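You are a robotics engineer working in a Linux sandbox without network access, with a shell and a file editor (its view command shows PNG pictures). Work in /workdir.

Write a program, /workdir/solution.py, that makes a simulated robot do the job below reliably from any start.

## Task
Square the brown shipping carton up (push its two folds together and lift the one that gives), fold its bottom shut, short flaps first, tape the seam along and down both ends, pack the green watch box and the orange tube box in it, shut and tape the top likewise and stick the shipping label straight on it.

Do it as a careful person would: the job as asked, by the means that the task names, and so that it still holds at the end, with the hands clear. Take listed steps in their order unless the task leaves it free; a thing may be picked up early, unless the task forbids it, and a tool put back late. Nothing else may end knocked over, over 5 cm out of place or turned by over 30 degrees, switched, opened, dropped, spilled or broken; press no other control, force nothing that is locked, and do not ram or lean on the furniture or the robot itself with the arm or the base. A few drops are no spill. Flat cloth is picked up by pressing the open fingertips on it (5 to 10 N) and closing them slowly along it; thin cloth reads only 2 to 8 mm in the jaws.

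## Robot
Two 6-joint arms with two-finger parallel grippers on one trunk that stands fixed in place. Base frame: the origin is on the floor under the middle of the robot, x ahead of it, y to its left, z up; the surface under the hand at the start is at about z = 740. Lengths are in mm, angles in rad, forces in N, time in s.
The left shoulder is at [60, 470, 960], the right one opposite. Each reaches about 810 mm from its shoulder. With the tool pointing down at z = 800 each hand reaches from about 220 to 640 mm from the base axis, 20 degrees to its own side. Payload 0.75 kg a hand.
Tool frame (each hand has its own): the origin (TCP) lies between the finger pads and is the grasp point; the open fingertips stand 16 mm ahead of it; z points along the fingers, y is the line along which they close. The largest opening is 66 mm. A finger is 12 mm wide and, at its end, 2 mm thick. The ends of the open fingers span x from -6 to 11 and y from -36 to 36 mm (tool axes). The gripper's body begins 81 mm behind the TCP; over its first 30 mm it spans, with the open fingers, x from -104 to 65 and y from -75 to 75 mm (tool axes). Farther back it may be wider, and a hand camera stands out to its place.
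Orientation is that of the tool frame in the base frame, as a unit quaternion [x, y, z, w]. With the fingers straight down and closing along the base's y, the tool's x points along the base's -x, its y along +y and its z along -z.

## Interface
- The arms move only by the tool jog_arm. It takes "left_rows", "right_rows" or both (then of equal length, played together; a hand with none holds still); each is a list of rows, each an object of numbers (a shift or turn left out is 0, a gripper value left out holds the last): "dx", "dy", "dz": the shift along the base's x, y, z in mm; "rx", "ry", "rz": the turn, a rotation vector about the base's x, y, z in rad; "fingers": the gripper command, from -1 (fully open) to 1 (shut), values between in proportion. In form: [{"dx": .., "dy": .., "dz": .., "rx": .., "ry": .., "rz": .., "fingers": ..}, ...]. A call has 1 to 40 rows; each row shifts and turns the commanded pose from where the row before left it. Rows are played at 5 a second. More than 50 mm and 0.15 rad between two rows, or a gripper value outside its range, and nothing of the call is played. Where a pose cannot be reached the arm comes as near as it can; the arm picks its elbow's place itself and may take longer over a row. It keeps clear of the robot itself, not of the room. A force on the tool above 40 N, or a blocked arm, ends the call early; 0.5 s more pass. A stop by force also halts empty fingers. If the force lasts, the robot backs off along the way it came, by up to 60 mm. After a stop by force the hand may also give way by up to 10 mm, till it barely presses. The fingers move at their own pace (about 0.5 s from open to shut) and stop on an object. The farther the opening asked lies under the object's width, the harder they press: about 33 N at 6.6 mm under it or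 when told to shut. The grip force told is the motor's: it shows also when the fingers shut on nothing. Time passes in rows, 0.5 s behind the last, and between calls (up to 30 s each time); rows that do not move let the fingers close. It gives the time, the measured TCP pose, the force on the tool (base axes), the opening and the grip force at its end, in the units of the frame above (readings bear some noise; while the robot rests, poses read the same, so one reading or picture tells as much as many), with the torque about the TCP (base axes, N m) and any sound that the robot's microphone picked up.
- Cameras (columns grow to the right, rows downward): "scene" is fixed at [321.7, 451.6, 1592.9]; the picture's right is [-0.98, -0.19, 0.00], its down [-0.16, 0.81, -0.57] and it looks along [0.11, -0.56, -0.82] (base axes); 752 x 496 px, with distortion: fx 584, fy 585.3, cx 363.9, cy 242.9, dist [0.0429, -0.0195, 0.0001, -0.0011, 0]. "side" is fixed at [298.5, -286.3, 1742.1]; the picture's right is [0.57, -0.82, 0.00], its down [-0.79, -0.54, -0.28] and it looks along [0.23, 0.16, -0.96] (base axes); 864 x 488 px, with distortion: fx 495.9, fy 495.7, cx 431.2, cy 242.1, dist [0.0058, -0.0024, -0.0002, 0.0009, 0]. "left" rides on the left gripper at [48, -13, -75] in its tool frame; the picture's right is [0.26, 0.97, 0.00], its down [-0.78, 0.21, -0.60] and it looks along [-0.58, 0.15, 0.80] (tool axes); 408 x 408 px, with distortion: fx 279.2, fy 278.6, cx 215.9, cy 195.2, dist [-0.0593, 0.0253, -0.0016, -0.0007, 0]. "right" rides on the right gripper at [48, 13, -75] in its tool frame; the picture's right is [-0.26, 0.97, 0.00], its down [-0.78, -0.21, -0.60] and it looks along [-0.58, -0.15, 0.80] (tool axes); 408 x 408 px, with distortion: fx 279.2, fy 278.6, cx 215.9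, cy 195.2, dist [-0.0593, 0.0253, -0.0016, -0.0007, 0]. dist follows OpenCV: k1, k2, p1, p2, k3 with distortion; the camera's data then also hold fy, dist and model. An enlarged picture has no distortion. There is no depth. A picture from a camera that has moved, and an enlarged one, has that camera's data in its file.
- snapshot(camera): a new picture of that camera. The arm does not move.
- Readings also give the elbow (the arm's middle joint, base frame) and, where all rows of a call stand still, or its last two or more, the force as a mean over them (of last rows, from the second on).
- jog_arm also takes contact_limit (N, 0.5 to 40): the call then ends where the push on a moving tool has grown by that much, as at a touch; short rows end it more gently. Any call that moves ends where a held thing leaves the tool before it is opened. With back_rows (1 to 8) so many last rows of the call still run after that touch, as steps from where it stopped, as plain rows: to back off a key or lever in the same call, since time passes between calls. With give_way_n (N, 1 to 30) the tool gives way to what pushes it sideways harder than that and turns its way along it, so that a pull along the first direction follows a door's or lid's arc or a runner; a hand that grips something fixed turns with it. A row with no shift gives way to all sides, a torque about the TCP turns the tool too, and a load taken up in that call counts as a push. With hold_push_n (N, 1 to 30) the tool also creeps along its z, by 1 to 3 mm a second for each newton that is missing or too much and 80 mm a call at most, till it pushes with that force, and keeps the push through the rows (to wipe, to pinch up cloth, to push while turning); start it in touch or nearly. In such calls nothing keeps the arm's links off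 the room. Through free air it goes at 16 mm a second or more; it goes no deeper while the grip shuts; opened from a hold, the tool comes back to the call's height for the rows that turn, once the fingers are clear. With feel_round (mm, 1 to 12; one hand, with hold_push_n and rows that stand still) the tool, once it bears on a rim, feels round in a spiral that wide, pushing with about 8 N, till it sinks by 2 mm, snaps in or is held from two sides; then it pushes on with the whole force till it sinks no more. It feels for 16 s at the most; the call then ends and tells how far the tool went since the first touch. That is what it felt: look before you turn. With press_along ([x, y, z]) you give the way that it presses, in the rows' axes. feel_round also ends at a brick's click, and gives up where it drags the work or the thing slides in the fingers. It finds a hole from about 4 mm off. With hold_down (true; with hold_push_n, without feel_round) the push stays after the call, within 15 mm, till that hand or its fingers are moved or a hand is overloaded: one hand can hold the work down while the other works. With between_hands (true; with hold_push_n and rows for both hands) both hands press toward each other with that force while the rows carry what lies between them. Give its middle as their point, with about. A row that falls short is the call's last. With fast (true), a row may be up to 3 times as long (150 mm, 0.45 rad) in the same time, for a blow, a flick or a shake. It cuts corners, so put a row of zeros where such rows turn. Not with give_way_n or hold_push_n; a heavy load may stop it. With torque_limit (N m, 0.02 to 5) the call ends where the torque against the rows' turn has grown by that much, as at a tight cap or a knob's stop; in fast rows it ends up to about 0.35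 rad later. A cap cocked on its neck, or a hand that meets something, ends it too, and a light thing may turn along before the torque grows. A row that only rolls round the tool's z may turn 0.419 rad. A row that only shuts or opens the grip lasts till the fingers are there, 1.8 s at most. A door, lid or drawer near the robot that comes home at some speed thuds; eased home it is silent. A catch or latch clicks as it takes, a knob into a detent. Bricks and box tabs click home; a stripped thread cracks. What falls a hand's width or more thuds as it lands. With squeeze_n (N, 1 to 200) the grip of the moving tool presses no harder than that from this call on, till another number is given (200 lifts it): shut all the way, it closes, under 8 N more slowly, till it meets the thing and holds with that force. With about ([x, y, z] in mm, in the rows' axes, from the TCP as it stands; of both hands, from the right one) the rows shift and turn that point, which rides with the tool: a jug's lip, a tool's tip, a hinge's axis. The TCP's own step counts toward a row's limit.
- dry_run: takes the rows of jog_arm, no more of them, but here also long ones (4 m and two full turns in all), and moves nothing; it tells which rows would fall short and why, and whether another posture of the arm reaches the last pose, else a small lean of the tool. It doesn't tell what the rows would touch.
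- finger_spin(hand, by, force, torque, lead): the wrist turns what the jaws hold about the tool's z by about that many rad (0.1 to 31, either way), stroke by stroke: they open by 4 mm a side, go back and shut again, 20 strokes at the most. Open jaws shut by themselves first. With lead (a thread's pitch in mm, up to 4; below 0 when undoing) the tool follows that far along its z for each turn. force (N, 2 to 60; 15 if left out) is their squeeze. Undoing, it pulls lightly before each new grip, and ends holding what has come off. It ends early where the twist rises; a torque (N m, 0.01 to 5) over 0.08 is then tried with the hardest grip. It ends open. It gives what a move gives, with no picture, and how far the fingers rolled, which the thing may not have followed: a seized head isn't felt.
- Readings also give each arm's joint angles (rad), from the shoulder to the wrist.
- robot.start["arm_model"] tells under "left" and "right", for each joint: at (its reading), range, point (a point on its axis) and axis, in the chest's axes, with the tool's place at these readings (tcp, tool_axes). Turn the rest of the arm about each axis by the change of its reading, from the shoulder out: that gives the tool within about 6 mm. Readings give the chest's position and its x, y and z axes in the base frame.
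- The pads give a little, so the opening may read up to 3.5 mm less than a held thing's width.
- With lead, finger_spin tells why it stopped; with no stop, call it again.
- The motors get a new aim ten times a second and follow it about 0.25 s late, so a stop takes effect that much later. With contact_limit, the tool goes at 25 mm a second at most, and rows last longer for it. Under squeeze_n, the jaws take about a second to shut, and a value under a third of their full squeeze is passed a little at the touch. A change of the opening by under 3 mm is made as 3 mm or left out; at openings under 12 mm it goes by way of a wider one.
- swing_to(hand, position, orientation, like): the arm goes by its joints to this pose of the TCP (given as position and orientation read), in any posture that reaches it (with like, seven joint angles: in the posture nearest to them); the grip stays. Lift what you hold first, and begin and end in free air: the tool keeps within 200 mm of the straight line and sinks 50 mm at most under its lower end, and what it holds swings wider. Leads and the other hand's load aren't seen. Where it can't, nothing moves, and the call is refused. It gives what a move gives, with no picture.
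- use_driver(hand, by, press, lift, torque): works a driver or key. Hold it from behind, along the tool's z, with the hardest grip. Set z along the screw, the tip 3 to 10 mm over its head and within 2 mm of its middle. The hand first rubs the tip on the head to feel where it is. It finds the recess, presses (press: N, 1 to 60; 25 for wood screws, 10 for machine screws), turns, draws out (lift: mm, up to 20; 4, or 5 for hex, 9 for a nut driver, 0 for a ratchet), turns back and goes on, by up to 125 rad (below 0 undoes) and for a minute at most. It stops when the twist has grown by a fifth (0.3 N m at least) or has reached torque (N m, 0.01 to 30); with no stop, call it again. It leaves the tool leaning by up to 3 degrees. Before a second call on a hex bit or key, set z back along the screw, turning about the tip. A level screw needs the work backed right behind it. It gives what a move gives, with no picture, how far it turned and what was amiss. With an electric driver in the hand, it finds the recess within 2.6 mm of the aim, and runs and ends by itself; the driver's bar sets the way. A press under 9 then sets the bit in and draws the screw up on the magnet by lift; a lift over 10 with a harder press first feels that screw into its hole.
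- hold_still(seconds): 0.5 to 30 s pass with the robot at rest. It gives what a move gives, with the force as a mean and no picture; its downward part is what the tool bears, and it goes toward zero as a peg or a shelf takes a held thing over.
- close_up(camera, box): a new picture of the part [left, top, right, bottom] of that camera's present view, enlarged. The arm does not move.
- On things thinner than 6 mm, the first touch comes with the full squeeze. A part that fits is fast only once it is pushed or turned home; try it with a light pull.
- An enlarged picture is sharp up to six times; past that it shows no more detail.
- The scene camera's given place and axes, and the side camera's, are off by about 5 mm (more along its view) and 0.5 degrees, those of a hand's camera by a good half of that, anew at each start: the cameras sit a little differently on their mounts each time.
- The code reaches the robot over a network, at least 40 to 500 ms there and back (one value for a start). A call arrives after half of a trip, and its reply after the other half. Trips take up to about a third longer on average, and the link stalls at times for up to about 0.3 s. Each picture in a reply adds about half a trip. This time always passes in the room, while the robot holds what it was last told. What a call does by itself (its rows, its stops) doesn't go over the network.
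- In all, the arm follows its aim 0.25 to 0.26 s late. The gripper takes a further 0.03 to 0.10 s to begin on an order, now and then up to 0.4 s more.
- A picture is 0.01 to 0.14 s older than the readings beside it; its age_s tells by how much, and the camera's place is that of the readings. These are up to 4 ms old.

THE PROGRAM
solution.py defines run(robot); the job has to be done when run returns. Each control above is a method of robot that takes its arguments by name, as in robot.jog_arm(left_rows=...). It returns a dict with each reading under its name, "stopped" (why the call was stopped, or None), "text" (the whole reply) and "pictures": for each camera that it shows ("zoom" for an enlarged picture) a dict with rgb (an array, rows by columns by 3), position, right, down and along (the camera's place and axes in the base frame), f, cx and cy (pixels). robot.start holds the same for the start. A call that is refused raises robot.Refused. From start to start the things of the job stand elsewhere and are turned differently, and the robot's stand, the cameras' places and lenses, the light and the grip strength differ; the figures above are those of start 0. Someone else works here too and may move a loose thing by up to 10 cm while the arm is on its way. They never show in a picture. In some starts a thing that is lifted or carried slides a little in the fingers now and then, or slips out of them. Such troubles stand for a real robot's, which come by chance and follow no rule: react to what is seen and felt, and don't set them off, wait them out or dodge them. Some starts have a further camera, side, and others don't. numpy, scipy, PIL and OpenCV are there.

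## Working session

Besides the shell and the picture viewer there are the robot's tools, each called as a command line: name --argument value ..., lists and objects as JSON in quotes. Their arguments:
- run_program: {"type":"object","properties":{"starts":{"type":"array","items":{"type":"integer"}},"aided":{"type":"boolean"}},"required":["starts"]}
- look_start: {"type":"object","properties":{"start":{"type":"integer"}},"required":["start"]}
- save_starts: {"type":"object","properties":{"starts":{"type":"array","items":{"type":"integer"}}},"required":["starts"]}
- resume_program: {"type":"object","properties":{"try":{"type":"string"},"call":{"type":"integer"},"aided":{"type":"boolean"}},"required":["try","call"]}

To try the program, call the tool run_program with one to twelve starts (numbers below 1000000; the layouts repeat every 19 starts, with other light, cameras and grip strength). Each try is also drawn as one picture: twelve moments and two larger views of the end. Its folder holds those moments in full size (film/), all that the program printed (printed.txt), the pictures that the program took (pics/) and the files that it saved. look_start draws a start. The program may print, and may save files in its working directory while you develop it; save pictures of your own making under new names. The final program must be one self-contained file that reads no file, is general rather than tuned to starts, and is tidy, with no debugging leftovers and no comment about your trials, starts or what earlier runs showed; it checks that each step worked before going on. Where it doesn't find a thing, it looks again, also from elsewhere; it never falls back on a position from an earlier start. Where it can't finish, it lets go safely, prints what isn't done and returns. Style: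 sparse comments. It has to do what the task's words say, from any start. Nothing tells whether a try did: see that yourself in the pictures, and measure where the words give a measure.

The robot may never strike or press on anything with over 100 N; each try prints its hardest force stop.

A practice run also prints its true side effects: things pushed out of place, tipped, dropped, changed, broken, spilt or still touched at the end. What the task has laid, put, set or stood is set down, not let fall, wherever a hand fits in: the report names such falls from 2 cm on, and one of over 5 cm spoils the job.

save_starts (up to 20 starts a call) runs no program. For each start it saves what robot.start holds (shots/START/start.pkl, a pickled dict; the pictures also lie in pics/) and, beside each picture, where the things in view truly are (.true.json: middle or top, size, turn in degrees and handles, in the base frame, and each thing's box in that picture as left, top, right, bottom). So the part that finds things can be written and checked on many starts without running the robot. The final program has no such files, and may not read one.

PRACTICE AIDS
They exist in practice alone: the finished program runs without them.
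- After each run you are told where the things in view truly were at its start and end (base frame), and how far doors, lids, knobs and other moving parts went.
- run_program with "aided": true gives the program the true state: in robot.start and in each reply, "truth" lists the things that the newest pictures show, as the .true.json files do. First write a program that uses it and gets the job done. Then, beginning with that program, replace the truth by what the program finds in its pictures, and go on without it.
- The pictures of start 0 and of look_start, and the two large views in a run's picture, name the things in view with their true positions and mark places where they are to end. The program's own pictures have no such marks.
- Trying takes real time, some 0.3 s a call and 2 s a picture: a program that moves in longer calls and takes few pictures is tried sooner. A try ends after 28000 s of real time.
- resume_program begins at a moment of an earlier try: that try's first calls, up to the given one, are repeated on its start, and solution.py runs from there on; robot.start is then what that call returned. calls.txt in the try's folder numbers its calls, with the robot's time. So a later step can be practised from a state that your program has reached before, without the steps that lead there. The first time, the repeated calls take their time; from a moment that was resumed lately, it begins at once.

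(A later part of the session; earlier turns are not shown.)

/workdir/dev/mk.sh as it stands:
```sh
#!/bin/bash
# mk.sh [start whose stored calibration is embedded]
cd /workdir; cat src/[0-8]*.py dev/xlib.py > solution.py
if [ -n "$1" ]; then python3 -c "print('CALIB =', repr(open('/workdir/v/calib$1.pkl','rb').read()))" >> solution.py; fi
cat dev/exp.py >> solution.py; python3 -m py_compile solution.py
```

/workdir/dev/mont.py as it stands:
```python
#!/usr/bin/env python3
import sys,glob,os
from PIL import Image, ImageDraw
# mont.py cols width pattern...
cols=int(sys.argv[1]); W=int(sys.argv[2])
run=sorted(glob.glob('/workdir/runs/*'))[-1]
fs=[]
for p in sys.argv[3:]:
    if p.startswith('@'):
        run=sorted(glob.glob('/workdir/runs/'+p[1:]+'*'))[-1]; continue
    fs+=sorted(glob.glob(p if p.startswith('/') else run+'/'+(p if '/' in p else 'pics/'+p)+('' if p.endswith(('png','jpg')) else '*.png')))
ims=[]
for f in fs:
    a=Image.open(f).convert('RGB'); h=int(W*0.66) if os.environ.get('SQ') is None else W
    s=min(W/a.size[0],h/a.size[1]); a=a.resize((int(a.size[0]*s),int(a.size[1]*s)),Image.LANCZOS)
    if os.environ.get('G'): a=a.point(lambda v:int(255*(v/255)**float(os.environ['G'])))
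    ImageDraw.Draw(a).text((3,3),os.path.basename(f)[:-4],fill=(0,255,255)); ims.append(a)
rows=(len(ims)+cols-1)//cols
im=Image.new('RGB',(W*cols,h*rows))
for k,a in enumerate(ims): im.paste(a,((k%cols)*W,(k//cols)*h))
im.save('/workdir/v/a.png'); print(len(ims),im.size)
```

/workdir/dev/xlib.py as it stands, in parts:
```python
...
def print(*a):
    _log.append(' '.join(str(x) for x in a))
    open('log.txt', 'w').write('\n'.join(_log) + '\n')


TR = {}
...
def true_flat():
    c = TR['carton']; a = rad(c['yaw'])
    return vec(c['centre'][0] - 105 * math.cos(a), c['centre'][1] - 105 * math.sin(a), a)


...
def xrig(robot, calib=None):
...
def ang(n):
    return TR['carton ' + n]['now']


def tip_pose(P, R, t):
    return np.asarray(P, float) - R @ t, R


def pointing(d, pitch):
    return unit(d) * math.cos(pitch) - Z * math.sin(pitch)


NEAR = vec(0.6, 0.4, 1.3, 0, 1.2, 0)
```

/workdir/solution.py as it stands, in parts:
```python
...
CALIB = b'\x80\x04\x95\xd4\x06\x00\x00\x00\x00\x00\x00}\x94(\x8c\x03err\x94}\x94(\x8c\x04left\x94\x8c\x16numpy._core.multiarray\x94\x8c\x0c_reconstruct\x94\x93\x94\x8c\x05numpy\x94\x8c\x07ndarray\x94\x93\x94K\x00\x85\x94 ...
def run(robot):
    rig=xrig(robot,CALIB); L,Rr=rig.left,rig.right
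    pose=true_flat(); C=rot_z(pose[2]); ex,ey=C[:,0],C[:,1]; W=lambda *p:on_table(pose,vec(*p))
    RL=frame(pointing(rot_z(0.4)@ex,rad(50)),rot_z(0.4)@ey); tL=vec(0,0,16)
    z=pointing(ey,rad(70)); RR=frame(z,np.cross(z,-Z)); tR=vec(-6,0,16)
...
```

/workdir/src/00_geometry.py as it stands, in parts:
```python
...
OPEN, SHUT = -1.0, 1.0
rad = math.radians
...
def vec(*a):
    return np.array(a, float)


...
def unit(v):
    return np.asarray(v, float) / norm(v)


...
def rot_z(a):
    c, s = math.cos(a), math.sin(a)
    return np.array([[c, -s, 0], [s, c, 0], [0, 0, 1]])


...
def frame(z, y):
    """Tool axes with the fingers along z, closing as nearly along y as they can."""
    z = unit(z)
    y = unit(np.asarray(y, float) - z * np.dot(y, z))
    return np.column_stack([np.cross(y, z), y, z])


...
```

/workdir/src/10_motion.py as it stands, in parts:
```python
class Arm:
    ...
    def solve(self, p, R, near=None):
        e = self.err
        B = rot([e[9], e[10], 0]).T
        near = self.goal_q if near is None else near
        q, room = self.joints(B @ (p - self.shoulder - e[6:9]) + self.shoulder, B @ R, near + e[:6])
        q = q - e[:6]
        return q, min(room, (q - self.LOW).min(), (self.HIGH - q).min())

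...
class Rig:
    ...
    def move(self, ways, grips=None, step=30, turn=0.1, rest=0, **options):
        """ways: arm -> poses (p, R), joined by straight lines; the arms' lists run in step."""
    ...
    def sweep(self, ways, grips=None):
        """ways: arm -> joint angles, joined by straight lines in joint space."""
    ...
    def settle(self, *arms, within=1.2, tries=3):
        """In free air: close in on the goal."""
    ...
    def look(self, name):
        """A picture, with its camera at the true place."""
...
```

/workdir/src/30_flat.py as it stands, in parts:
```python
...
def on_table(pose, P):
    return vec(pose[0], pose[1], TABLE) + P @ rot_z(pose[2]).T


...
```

run_program --starts '[0]' --aided true

```text
start 0: the program ran to its end; ended at 36 s after 26 calls; force stops 0; side effects: post carton left is still touched; picture: runs/019_start0/film.png
truly, at the start (base frame, mm): brown shipping carton middle [430.0, -148.0, 742.0], turned -90.0 degrees; green watch box middle [455.0, 100.0, 770.0], turned -77.0 degrees; brown shipping carton inside top [383.0, -148.0, 818.0], turned -90.0 degrees; orange tube box middle [483.0, 223.0, 768.0], turned 162.0 degrees; shipping label middle [604.0, 140.0, 815.0], turned -90.0 degrees; brown shipping carton left bottom flap middle [343.0, -118.0, 748.0], turned to 0.0 degrees (shut 90.0, open 0.0); brown shipping carton front bottom flap middle [339.0, -148.0, 742.0], turned to 0.0 degrees (shut 90.0, open 0.0); brown shipping carton left wall middle [430.0, -118.0, 748.0], turned to 2.0 degrees (shut 90.0, open 0.0); brown shipping carton back bottom flap middle [340.0, -298.0, 751.0], turned to 0.0 degrees (shut 90.0, open 0.0); order board middle [420.0, 170.0, 744.0], turned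 -90.0 degrees; brown shipping carton back wall middle [431.0, -298.0, 751.0], turned to 178.0 degrees (shut 90.0, open 0.0); brown shipping carton left top flap middle [517.0, -117.0, 748.0], turned to 0.0 degrees (shut 90.0, open 0.0); brown shipping carton front top flap middle [522.0, -147.0, 742.0], turned to 0.0 degrees (shut 90.0, open 0.0); brown shipping carton back top flap middle [523.0, -297.0, 751.0], turned to 0.0 degrees (shut 90.0, open 0.0)
truly, at the end (base frame, mm): brown shipping carton middle [446.0, -142.0, 742.0], turned -86.0 degrees; green watch box middle [455.0, 100.0, 770.0], turned -77.0 degrees; brown shipping carton inside top [399.0, -146.0, 818.0], turned -86.0 degrees; orange tube box middle [483.0, 223.0, 768.0], turned 162.0 degrees; shipping label middle [604.0, 140.0, 815.0], turned -90.0 degrees; brown shipping carton left wall middle [444.0, -112.0, 748.0], turned to 2.0 degrees (shut 90.0, open 0.0); brown shipping carton left top flap middle [531.0, -106.0, 748.0], turned to 0.0 degrees (shut 90.0, open 0.0); brown shipping carton left bottom flap middle [358.0, -118.0, 757.0], turned to -13.9 degrees (shut 90.0, open 0.0); brown shipping carton front bottom flap middle [355.0, -149.0, 742.0], turned to 0.0 degrees (shut 90.0, open 0.0); brown shipping carton front top flap middle [537.0, -136.0, 742.0], turned to 0.0 degrees (shut 90.0, open 0.0); brown shipping carton back bottom flap middle [366.0, -299.0, 751.0], turned to 0.0 degrees (shut 90.0, open 0.0); brown shipping carton right bottom flap middle [372.0, -328.0, 744.0], turned to -0.0 degrees (shut 90.0, open 0.0); brown shipping carton back wall middle [457.0, -292.0, 751.0], turned to 178.0 degrees (shut 90.0, open 0.0); brown shipping carton back top flap middle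 [548.0, -285.0, 751.0], turned to 0.0 degrees (shut 90.0, open 0.0); order board middle [420.0, 170.0, 744.0], turned -90.0 degrees; label feeder middle [630.0, 140.0, 777.0], turned -90.0 degrees
truly, parts that move: brown shipping carton left bottom flap turns from 90 (shut) to 0 (open) degrees: 0 at the start, -37.5 to 0.3 on the way, -13.9 at the end; brown shipping carton front bottom flap turns from 90 (shut) to 0 (open) degrees: 0 at the start, 0 to 0 on the way, 0 at the end; brown shipping carton left wall turns from 90 (shut) to 0 (open) degrees: 2 at the start, 2 to 2 on the way, 2 at the end; brown shipping carton back bottom flap turns from 90 (shut) to 0 (open) degrees: 0 at the start, 0 to 0 on the way, 0 at the end; brown shipping carton back wall turns from 90 (shut) to 0 (open) degrees: 178 at the start, 178 to 178 on the way, 178 at the end; brown shipping carton left top flap turns from 90 (shut) to 0 (open) degrees: 0 at the start, 0 to 0 on the way, 0 at the end; brown shipping carton front top flap turns from 90 (shut) to 0 (open) degrees: 0 at the start, 0 to 0 on the way, 0 at the end; brown shipping carton back top flap turns from 90 (shut) to 0 (open) degrees: 0 at the start, 0 to 0 on the way, 0 at the end
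```

```bash
cd /workdir; dev/lg
```

```text
[ 0.9  0.9  1.   0.3  0.7 -0.4] [ 1.1  0.1  2.1 -0.4  0.8  1.3]
ready R [ 134.9 -135.     8.5] F [-0.7 -0.3 -2.2] lbf 0.0 lw 2.0 [430.0, -148.0, 742.0]
in R [ 135.8 -120.8    6.8] F [-4.5 -4.2  2.7] lbf 0.2 lw 2.0 [430.0, -148.0, 742.0]
5 R [ 135.7 -120.5    9.8] F [-2.5 -1.7 -3.4] lbf -2.1 lw 2.0 [430.0, -148.0, 742.0]
10 R [ 135.6 -120.4   14.7] F [-2.9  0.  -4.5] lbf -5.8 lw 2.0 [430.0, -148.0, 742.0]
16 R [ 135.9 -119.5   21. ] F [-2.8 -1.2 -5.1] lbf -10.5 lw 2.0 [431.0, -148.0, 742.0]
25 R [ 135.4 -114.9   28. ] F [-5.6 -2.3 -5.8] lbf -15.4 lw 2.0 [433.0, -147.0, 742.0]
35 R [ 134.6 -109.7   37.2] F [-5.  -1.  -4.3] lbf -22.7 lw 2.0 [436.0, -146.0, 742.0]
45 R [ 134.4 -100.4   44.3] F [-6.  -1.4 -4.4] lbf -28.8 lw 2.0 [441.0, -144.0, 742.0]
60 R [133.6 -88.   52.9] F [-7.3 -1.9 -2. ] lbf -37.5 lw 2.0 [446.0, -142.0, 742.0]
back R [ 134.5 -133.    57.9] F [ 2.1  3.3 -3. ] lbf -13.7 lw 2.0 [446.0, -142.0, 742.0]
rest R [ 134.5 -133.    57.9] F [ 2.1  3.3 -3. ] lbf -13.7 lw 2.0 [446.0, -142.0, 742.0]
 l t=18 [445.4 -89.2 766.3] lag [-11.4  -6.3  -1. ] a2.0 F [ 0.4  2.8 12.2] op 65.9
90 R [135.8 -50.2  61.6] F [-0.5 -2.5 -0.8] lbf -13.8 lw 2.0 [446.0, -142.0, 742.0]
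back R [ 132.5 -135.3   56.5] F [ 1.5  3.2 -2.3] lbf -13.8 lw 2.0 [446.0, -142.0, 742.0]
rest R [ 132.5 -135.3   56.5] F [ 1.5  3.2 -2.3] lbf -13.8 lw 2.0 [446.0, -142.0, 742.0]
 l t=26 [445.3 -89.4 766.2] lag [-11.4  -6.1  -0.9] a2.0 F [ 0.8  2.7 12.9] op 65.9
120 R [138.2 -22.1  57.5] F [-2.7 -2.2  0.5] lbf -13.9 lw 2.0 [446.0, -142.0, 742.0]
back R [ 134.2 -135.8   57.2] F [ 2.1  3.5 -2. ] lbf -13.9 lw 2.0 [446.0, -142.0, 742.0]
rest R [ 134.2 -135.8   57.2] F [ 2.1  3.5 -2. ] lbf -13.9 lw 2.0 [446.0, -142.0, 742.0]
 l t=33 [445.3 -89.5 766.2] lag [-11.4  -6.   -0.9] a1.9 F [ 1.4  3.3 12. ] op 65.9
```

```bash
cd /workdir
cat > dev/exp.py <<'E'
def run(robot):
    rig=xrig(robot,CALIB); L,Rr=rig.left,rig.right
    pose=true_flat(); C=rot_z(pose[2]); ex,ey=C[:,0],C[:,1]; W=lambda *p:on_table(pose,vec(*p))
    def hand(d,pitch):
        z=pointing(d,rad(pitch)); return frame(z,np.cross(unit(d),-Z))
    RL=hand(rot_z(0.4)@ex,50); tL=vec(0,0,16); tR=vec(-6,0,16)
    L.tip,Rr.tip=tL,tR
    pl=lambda *p:tip_pose(W(*p),RL,tL); pr=lambda *p,pitch=70:tip_pose(W(*p),hand(ey,pitch),tR)
    def tips(tag):
        print(tag,'L',(L.pose[0]+L.pose[1]@tL-W(0,0,0))@C,'R',(Rr.pose[0]+Rr.pose[1]@tR-W(0,0,0))@C,'F',L.force,Rr.force,'lbf',ang('left bottom flap'),'fbf',ang('front bottom flap'),'lw',ang('left wall'),TR['carton']['centre'],TR['carton']['yaw'],TR['carton']['tilt'])
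    rig.sweep({L:[L.solve(*pl(62,12,130),NEAR)[0]],Rr:[Rr.solve(*pr(125,-135,130),NEAR)[0]]},{L:OPEN,Rr:SHUT}); print(L.q,Rr.q)
    rig.move({L:[pl(62,12,20)],Rr:[pr(125,-135,8.5)]}); rig.settle(L,Rr)
    rig.move({L:[pl(62,12,13)],Rr:[pr(125,-134,8.5)]},loads={L:-14*Z}); tips('ready')
    rig.move({Rr:[pr(125,-118,8.5)]},step=6); tips('in')
    for a in (10,20,30,45,60,75,90):
        rig.move({Rr:[pr(125,-49-68*math.cos(rad(a)),8.5+min(72*math.sin(rad(a)),60),pitch=70-a*0.25)]},step=8); tips(a)
    rig.move({Rr:[pr(125,-130,90)]}); tips('back')
    rig.move({L:[pl(62,12,60)]},loads={L:0*Z}); rig.look('scene'); tips('rest')
    pose=true_flat(); C=rot_z(pose[2]); ex,ey=C[:,0],C[:,1]
    RL=hand(rot_z(0.75)@ex,45)
    RB=hand(-ex,71); pb=lambda *p:tip_pose(W(*p),RB,tR)
    rig.move({L:[pl(-10,-140,110),pl(20,-140,25),pl(60,-116,12)],Rr:[pr(200,-130,120),pb(372,-20,100),pb(372,-20,10),pb(372,-20,5)]},{L:SHUT}); rig.settle(L,Rr); tips('placed')
    rig.move({L:[pl(60,-116,6)]},loads={L:-10*Z}); tips('pressed'); rig.look('scene')
    arc=lambda a,r:pb(210+r*math.cos(rad(a)),-20,2+r*math.sin(rad(a)))
    for a in (1.5,5,10,15,20,30,40):
        rig.move({Rr:[arc(a,143)]},step=8); tips('B %d'%a)
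    rig.look('scene')
    rig.move({L:[pl(60,-116,10),pl(30,-150,25)]},loads={L:0*Z}); tips('left off')
    rig.look('scene')
E
dev/mk.sh 0
```

```text
(no output)
```

run_program --starts '[0]' --aided true

```text
start 0: the program ran to its end; ended at 41 s after 33 calls; force stops 0; side effects: none; picture: runs/020_start0/film.png
truly, at the start (base frame, mm): brown shipping carton middle [430.0, -148.0, 742.0], turned -90.0 degrees; green watch box middle [455.0, 100.0, 770.0], turned -77.0 degrees; brown shipping carton inside top [383.0, -148.0, 818.0], turned -90.0 degrees; orange tube box middle [483.0, 223.0, 768.0], turned 162.0 degrees; shipping label middle [604.0, 140.0, 815.0], turned -90.0 degrees; brown shipping carton left bottom flap middle [343.0, -118.0, 748.0], turned to 0.0 degrees (shut 90.0, open 0.0); brown shipping carton front bottom flap middle [339.0, -148.0, 742.0], turned to 0.0 degrees (shut 90.0, open 0.0); brown shipping carton left wall middle [430.0, -118.0, 748.0], turned to 2.0 degrees (shut 90.0, open 0.0); brown shipping carton back bottom flap middle [340.0, -298.0, 751.0], turned to 0.0 degrees (shut 90.0, open 0.0); order board middle [420.0, 170.0, 744.0], turned -90.0 degrees; brown shipping carton back wall middle [431.0, -298.0, 751.0], turned to 178.0 degrees (shut 90.0, open 0.0); brown shipping carton left top flap middle [517.0, -117.0, 748.0], turned to 0.0 degrees (shut 90.0, open 0.0); brown shipping carton front top flap middle [522.0, -147.0, 742.0], turned to 0.0 degrees (shut 90.0, open 0.0); brown shipping carton back top flap middle [523.0, -297.0, 751.0], turned to 0.0 degrees (shut 90.0, open 0.0)
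truly, at the end (base frame, mm): brown shipping carton middle [444.0, -144.0, 742.0], turned -91.0 degrees; green watch box middle [455.0, 100.0, 770.0], turned -77.0 degrees; brown shipping carton inside top [397.0, -143.0, 819.0], turned -91.0 degrees; orange tube box middle [483.0, 223.0, 768.0], turned 162.0 degrees; shipping label middle [604.0, 140.0, 815.0], turned -90.0 degrees; brown shipping carton left bottom flap middle [357.0, -113.0, 748.0], turned to 0.4 degrees (shut 90.0, open 0.0); brown shipping carton front bottom flap middle [353.0, -143.0, 742.0], turned to -0.0 degrees (shut 90.0, open 0.0); brown shipping carton right wall middle [442.0, -324.0, 744.0], turned to 2.0 degrees (shut 90.0, open 0.0); brown shipping carton back wall middle [442.0, -294.0, 751.0], turned to 178.0 degrees (shut 90.0, open 0.0); brown shipping carton back bottom flap middle [351.0, -293.0, 751.0], turned to 0.0 degrees (shut 90.0, open 0.0); brown shipping carton right top flap middle [529.0, -325.0, 744.0], turned to 0.0 degrees (shut 90.0, open 0.0); brown shipping carton back top flap middle [534.0, -295.0, 751.0], turned to 0.0 degrees (shut 90.0, open 0.0); brown shipping carton left wall middle [444.0, -114.0, 748.0], turned to 2.0 degrees (shut 90.0, open 0.0); red tape gun middle [495.0, -510.0, 769.0], turned 10.0 degrees; brown shipping carton left top flap middle [532.0, -115.0, 748.0], turned to 0.0 degrees (shut 90.0, open 0.0); brown shipping carton front top flap middle [535.0, -145.0, 742.0], turned to 0.1 degrees (shut 90.0, open 0.0)
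truly, parts that move: brown shipping carton left bottom flap turns from 90 (shut) to 0 (open) degrees: 0 at the start, -15.2 to 0.4 on the way, 0.4 at the end; brown shipping carton front bottom flap turns from 90 (shut) to 0 (open) degrees: 0 at the start, 0 to 0 on the way, -0 at the end; brown shipping carton left wall turns from 90 (shut) to 0 (open) degrees: 2 at the start, 2 to 2 on the way, 2 at the end; brown shipping carton back bottom flap turns from 90 (shut) to 0 (open) degrees: 0 at the start, 0 to 0 on the way, 0 at the end; brown shipping carton back wall turns from 90 (shut) to 0 (open) degrees: 178 at the start, 178 to 178 on the way, 178 at the end; brown shipping carton left top flap turns from 90 (shut) to 0 (open) degrees: 0 at the start, 0 to 0 on the way, 0 at the end; brown shipping carton front top flap turns from 90 (shut) to 0 (open) degrees: 0 at the start, 0 to 0.1 on the way, 0.1 at the end; brown shipping carton back top flap turns from 90 (shut) to 0 (open) degrees: 0 at the start, 0 to 0 on the way, 0 at the end
```

```bash
cd /workdir; dev/lg; python3 dev/mont.py 2 750 '*scene'
```

```text
[ 0.9  0.9  1.   0.3  0.7 -0.4] [ 1.1  0.1  2.1 -0.4  0.8  1.3]
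ready L [60.7 10.5 14. ] R [ 124.7 -133.     9.9] F [-5.5  7.3 11.3] [-1.4 -2.3  1.4] lbf 0.0 fbf 0.0 lw 2.0 [430.0, -148.0, 742.0] -90.0 0
in L [60.7 10.6 14. ] R [ 122.4 -121.     8.3] F [-3.9  4.9 10.2] [-4.4 -3.1  1. ] lbf -0.2 fbf 0.0 lw 2.0 [430.0, -148.0, 742.0] -90.0 0
10 L [60.2 11.1 14. ] R [ 122.  -119.6   17.6] F [-2.1  2.6  8.2] [-0.7  3.5 -4.5] lbf -7.4 fbf 0.0 lw 2.0 [431.0, -148.0, 742.0] -89.0 0
20 L [60.3 11.5 14.1] R [ 122.  -117.6   28.5] F [-2.   0.4  8.5] [-0.9  3.9 -5.7] lbf -15.2 fbf 0.0 lw 2.0 [431.0, -148.0, 742.0] -89.0 0
30 L [60.4 11.9 14. ] R [ 123.4 -107.5   43.6] F [-1.4  2.3  9.5] [ 1.3  3.5 -2.8] lbf 0.3 fbf -0.0 lw 2.0 [432.0, -148.0, 742.0] -89.0 0
45 L [60.4 11.9 14. ] R [124.6 -95.9  58. ] F [-2.7  2.7 10. ] [ 2.1  3.1 -2.1] lbf 0.3 fbf -0.0 lw 2.0 [432.0, -148.0, 742.0] -89.0 0
60 L [60.5 11.9 14. ] R [125.  -83.4  66.8] F [-2.5  3.4 11. ] [ 0.  -0.9 -1.9] lbf 0.3 fbf -0.0 lw 2.0 [432.0, -148.0, 742.0] -89.0 0
75 L [60.5 11.9 14. ] R [125.  -69.4  66.9] F [-2.6  2.1 10.4] [-2.1 -2.7  2.2] lbf 0.3 fbf -0.0 lw 2.0 [432.0, -148.0, 742.0] -89.0 0
90 L [60.5 12.  14. ] R [125.3 -50.8  65.8] F [-2.3  4.1 10.4] [-1.8 -3.3  2. ] lbf 0.3 fbf -0.0 lw 2.0 [432.0, -148.0, 742.0] -89.0 0
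back L [60.5 12.  14. ] R [ 127.7 -130.8   84.9] F [-2.2  3.4 11.8] [-0.4  0.5 -2.5] lbf 0.3 fbf -0.0 lw 2.0 [432.0, -148.0, 742.0] -89.0 0
rest L [58.8 11.4 57. ] R [ 127.2 -131.7   85. ] F [ 3.9 -5.6 -3.1] [ 0.5  0.  -1.8] lbf 0.3 fbf 0.0 lw 2.0 [432.0, -147.0, 742.0] -89.0 0
placed L [  60.1 -115.2   10.9] R [371.9 -21.3   4.7] F [ 0.2 -3.7 -4.5] [-10.   -1.2  11.3] lbf 0.4 fbf -0.0 lw 2.0 [441.0, -153.0, 742.0] -89.0 0
pressed L [  60.6 -117.     6.1] R [371.9 -21.1   4.7] F [-4.   5.8 10.7] [-7.7 -0.9 10.3] lbf 0.4 fbf -0.0 lw 2.0 [443.0, -154.0, 742.0] -90.0 0
B 1 L [  60.6 -117.1    6.1] R [353.7 -19.3   5. ] F [-5.1 11.4 13. ] [ 0.3  0.1 -1.4] lbf 0.4 fbf -0.0 lw 2.0 [444.0, -145.0, 742.0] -91.0 0
B 5 L [  60.7 -117.1    6.1] R [353.  -19.1  11.9] F [-4.4  9.4 12.1] [ 1.  -1.  -3.2] lbf 0.4 fbf -0.0 lw 2.0 [444.0, -144.0, 742.0] -91.0 0
B 10 L [  60.7 -117.1    6.1] R [350.8 -20.   22.5] F [-4.5  8.9 12.1] [ 2.1 -1.7 -3.5] lbf 0.4 fbf -0.0 lw 2.0 [444.0, -144.0, 742.0] -91.0 0
B 15 L [  60.7 -117.1    6.1] R [349.2 -19.3  35.6] F [-5.4  9.5 12.4] [ 1.  -0.3 -2.7] lbf 0.4 fbf -0.0 lw 2.0 [444.0, -144.0, 742.0] -91.0 0
B 20 L [  60.8 -117.     6.1] R [345.5 -18.1  48.9] F [-5.1  8.5 11.4] [ 1.3 -0.6 -2.5] lbf 0.4 fbf -0.0 lw 2.0 [444.0, -144.0, 742.0] -91.0 0
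B 30 L [  60.8 -117.     6.1] R [333.9 -19.   70.5] F [-5.4  9.8 12.5] [-0.8 -0.6 -2.6] lbf 0.4 fbf -0.0 lw 2.0 [444.0, -144.0, 742.0] -91.0 0
B 40 L [  60.9 -117.     6.1] R [318.4 -20.1  91. ] F [-4.9 10.  12.4] [ 0.  -0.6 -3.4] lbf 0.4 fbf -0.0 lw 2.0 [444.0, -144.0, 742.0] -91.0 0
left off L [  25.1 -140.    21.7] R [318.3 -20.   91.5] F [ 4.7 -6.2 -4.1] [ 0.3  0.  -3.6] lbf 0.4 fbf -0.0 lw 2.0 [444.0, -144.0, 742.0] -91.0 0
5 (1500, 1485)
```

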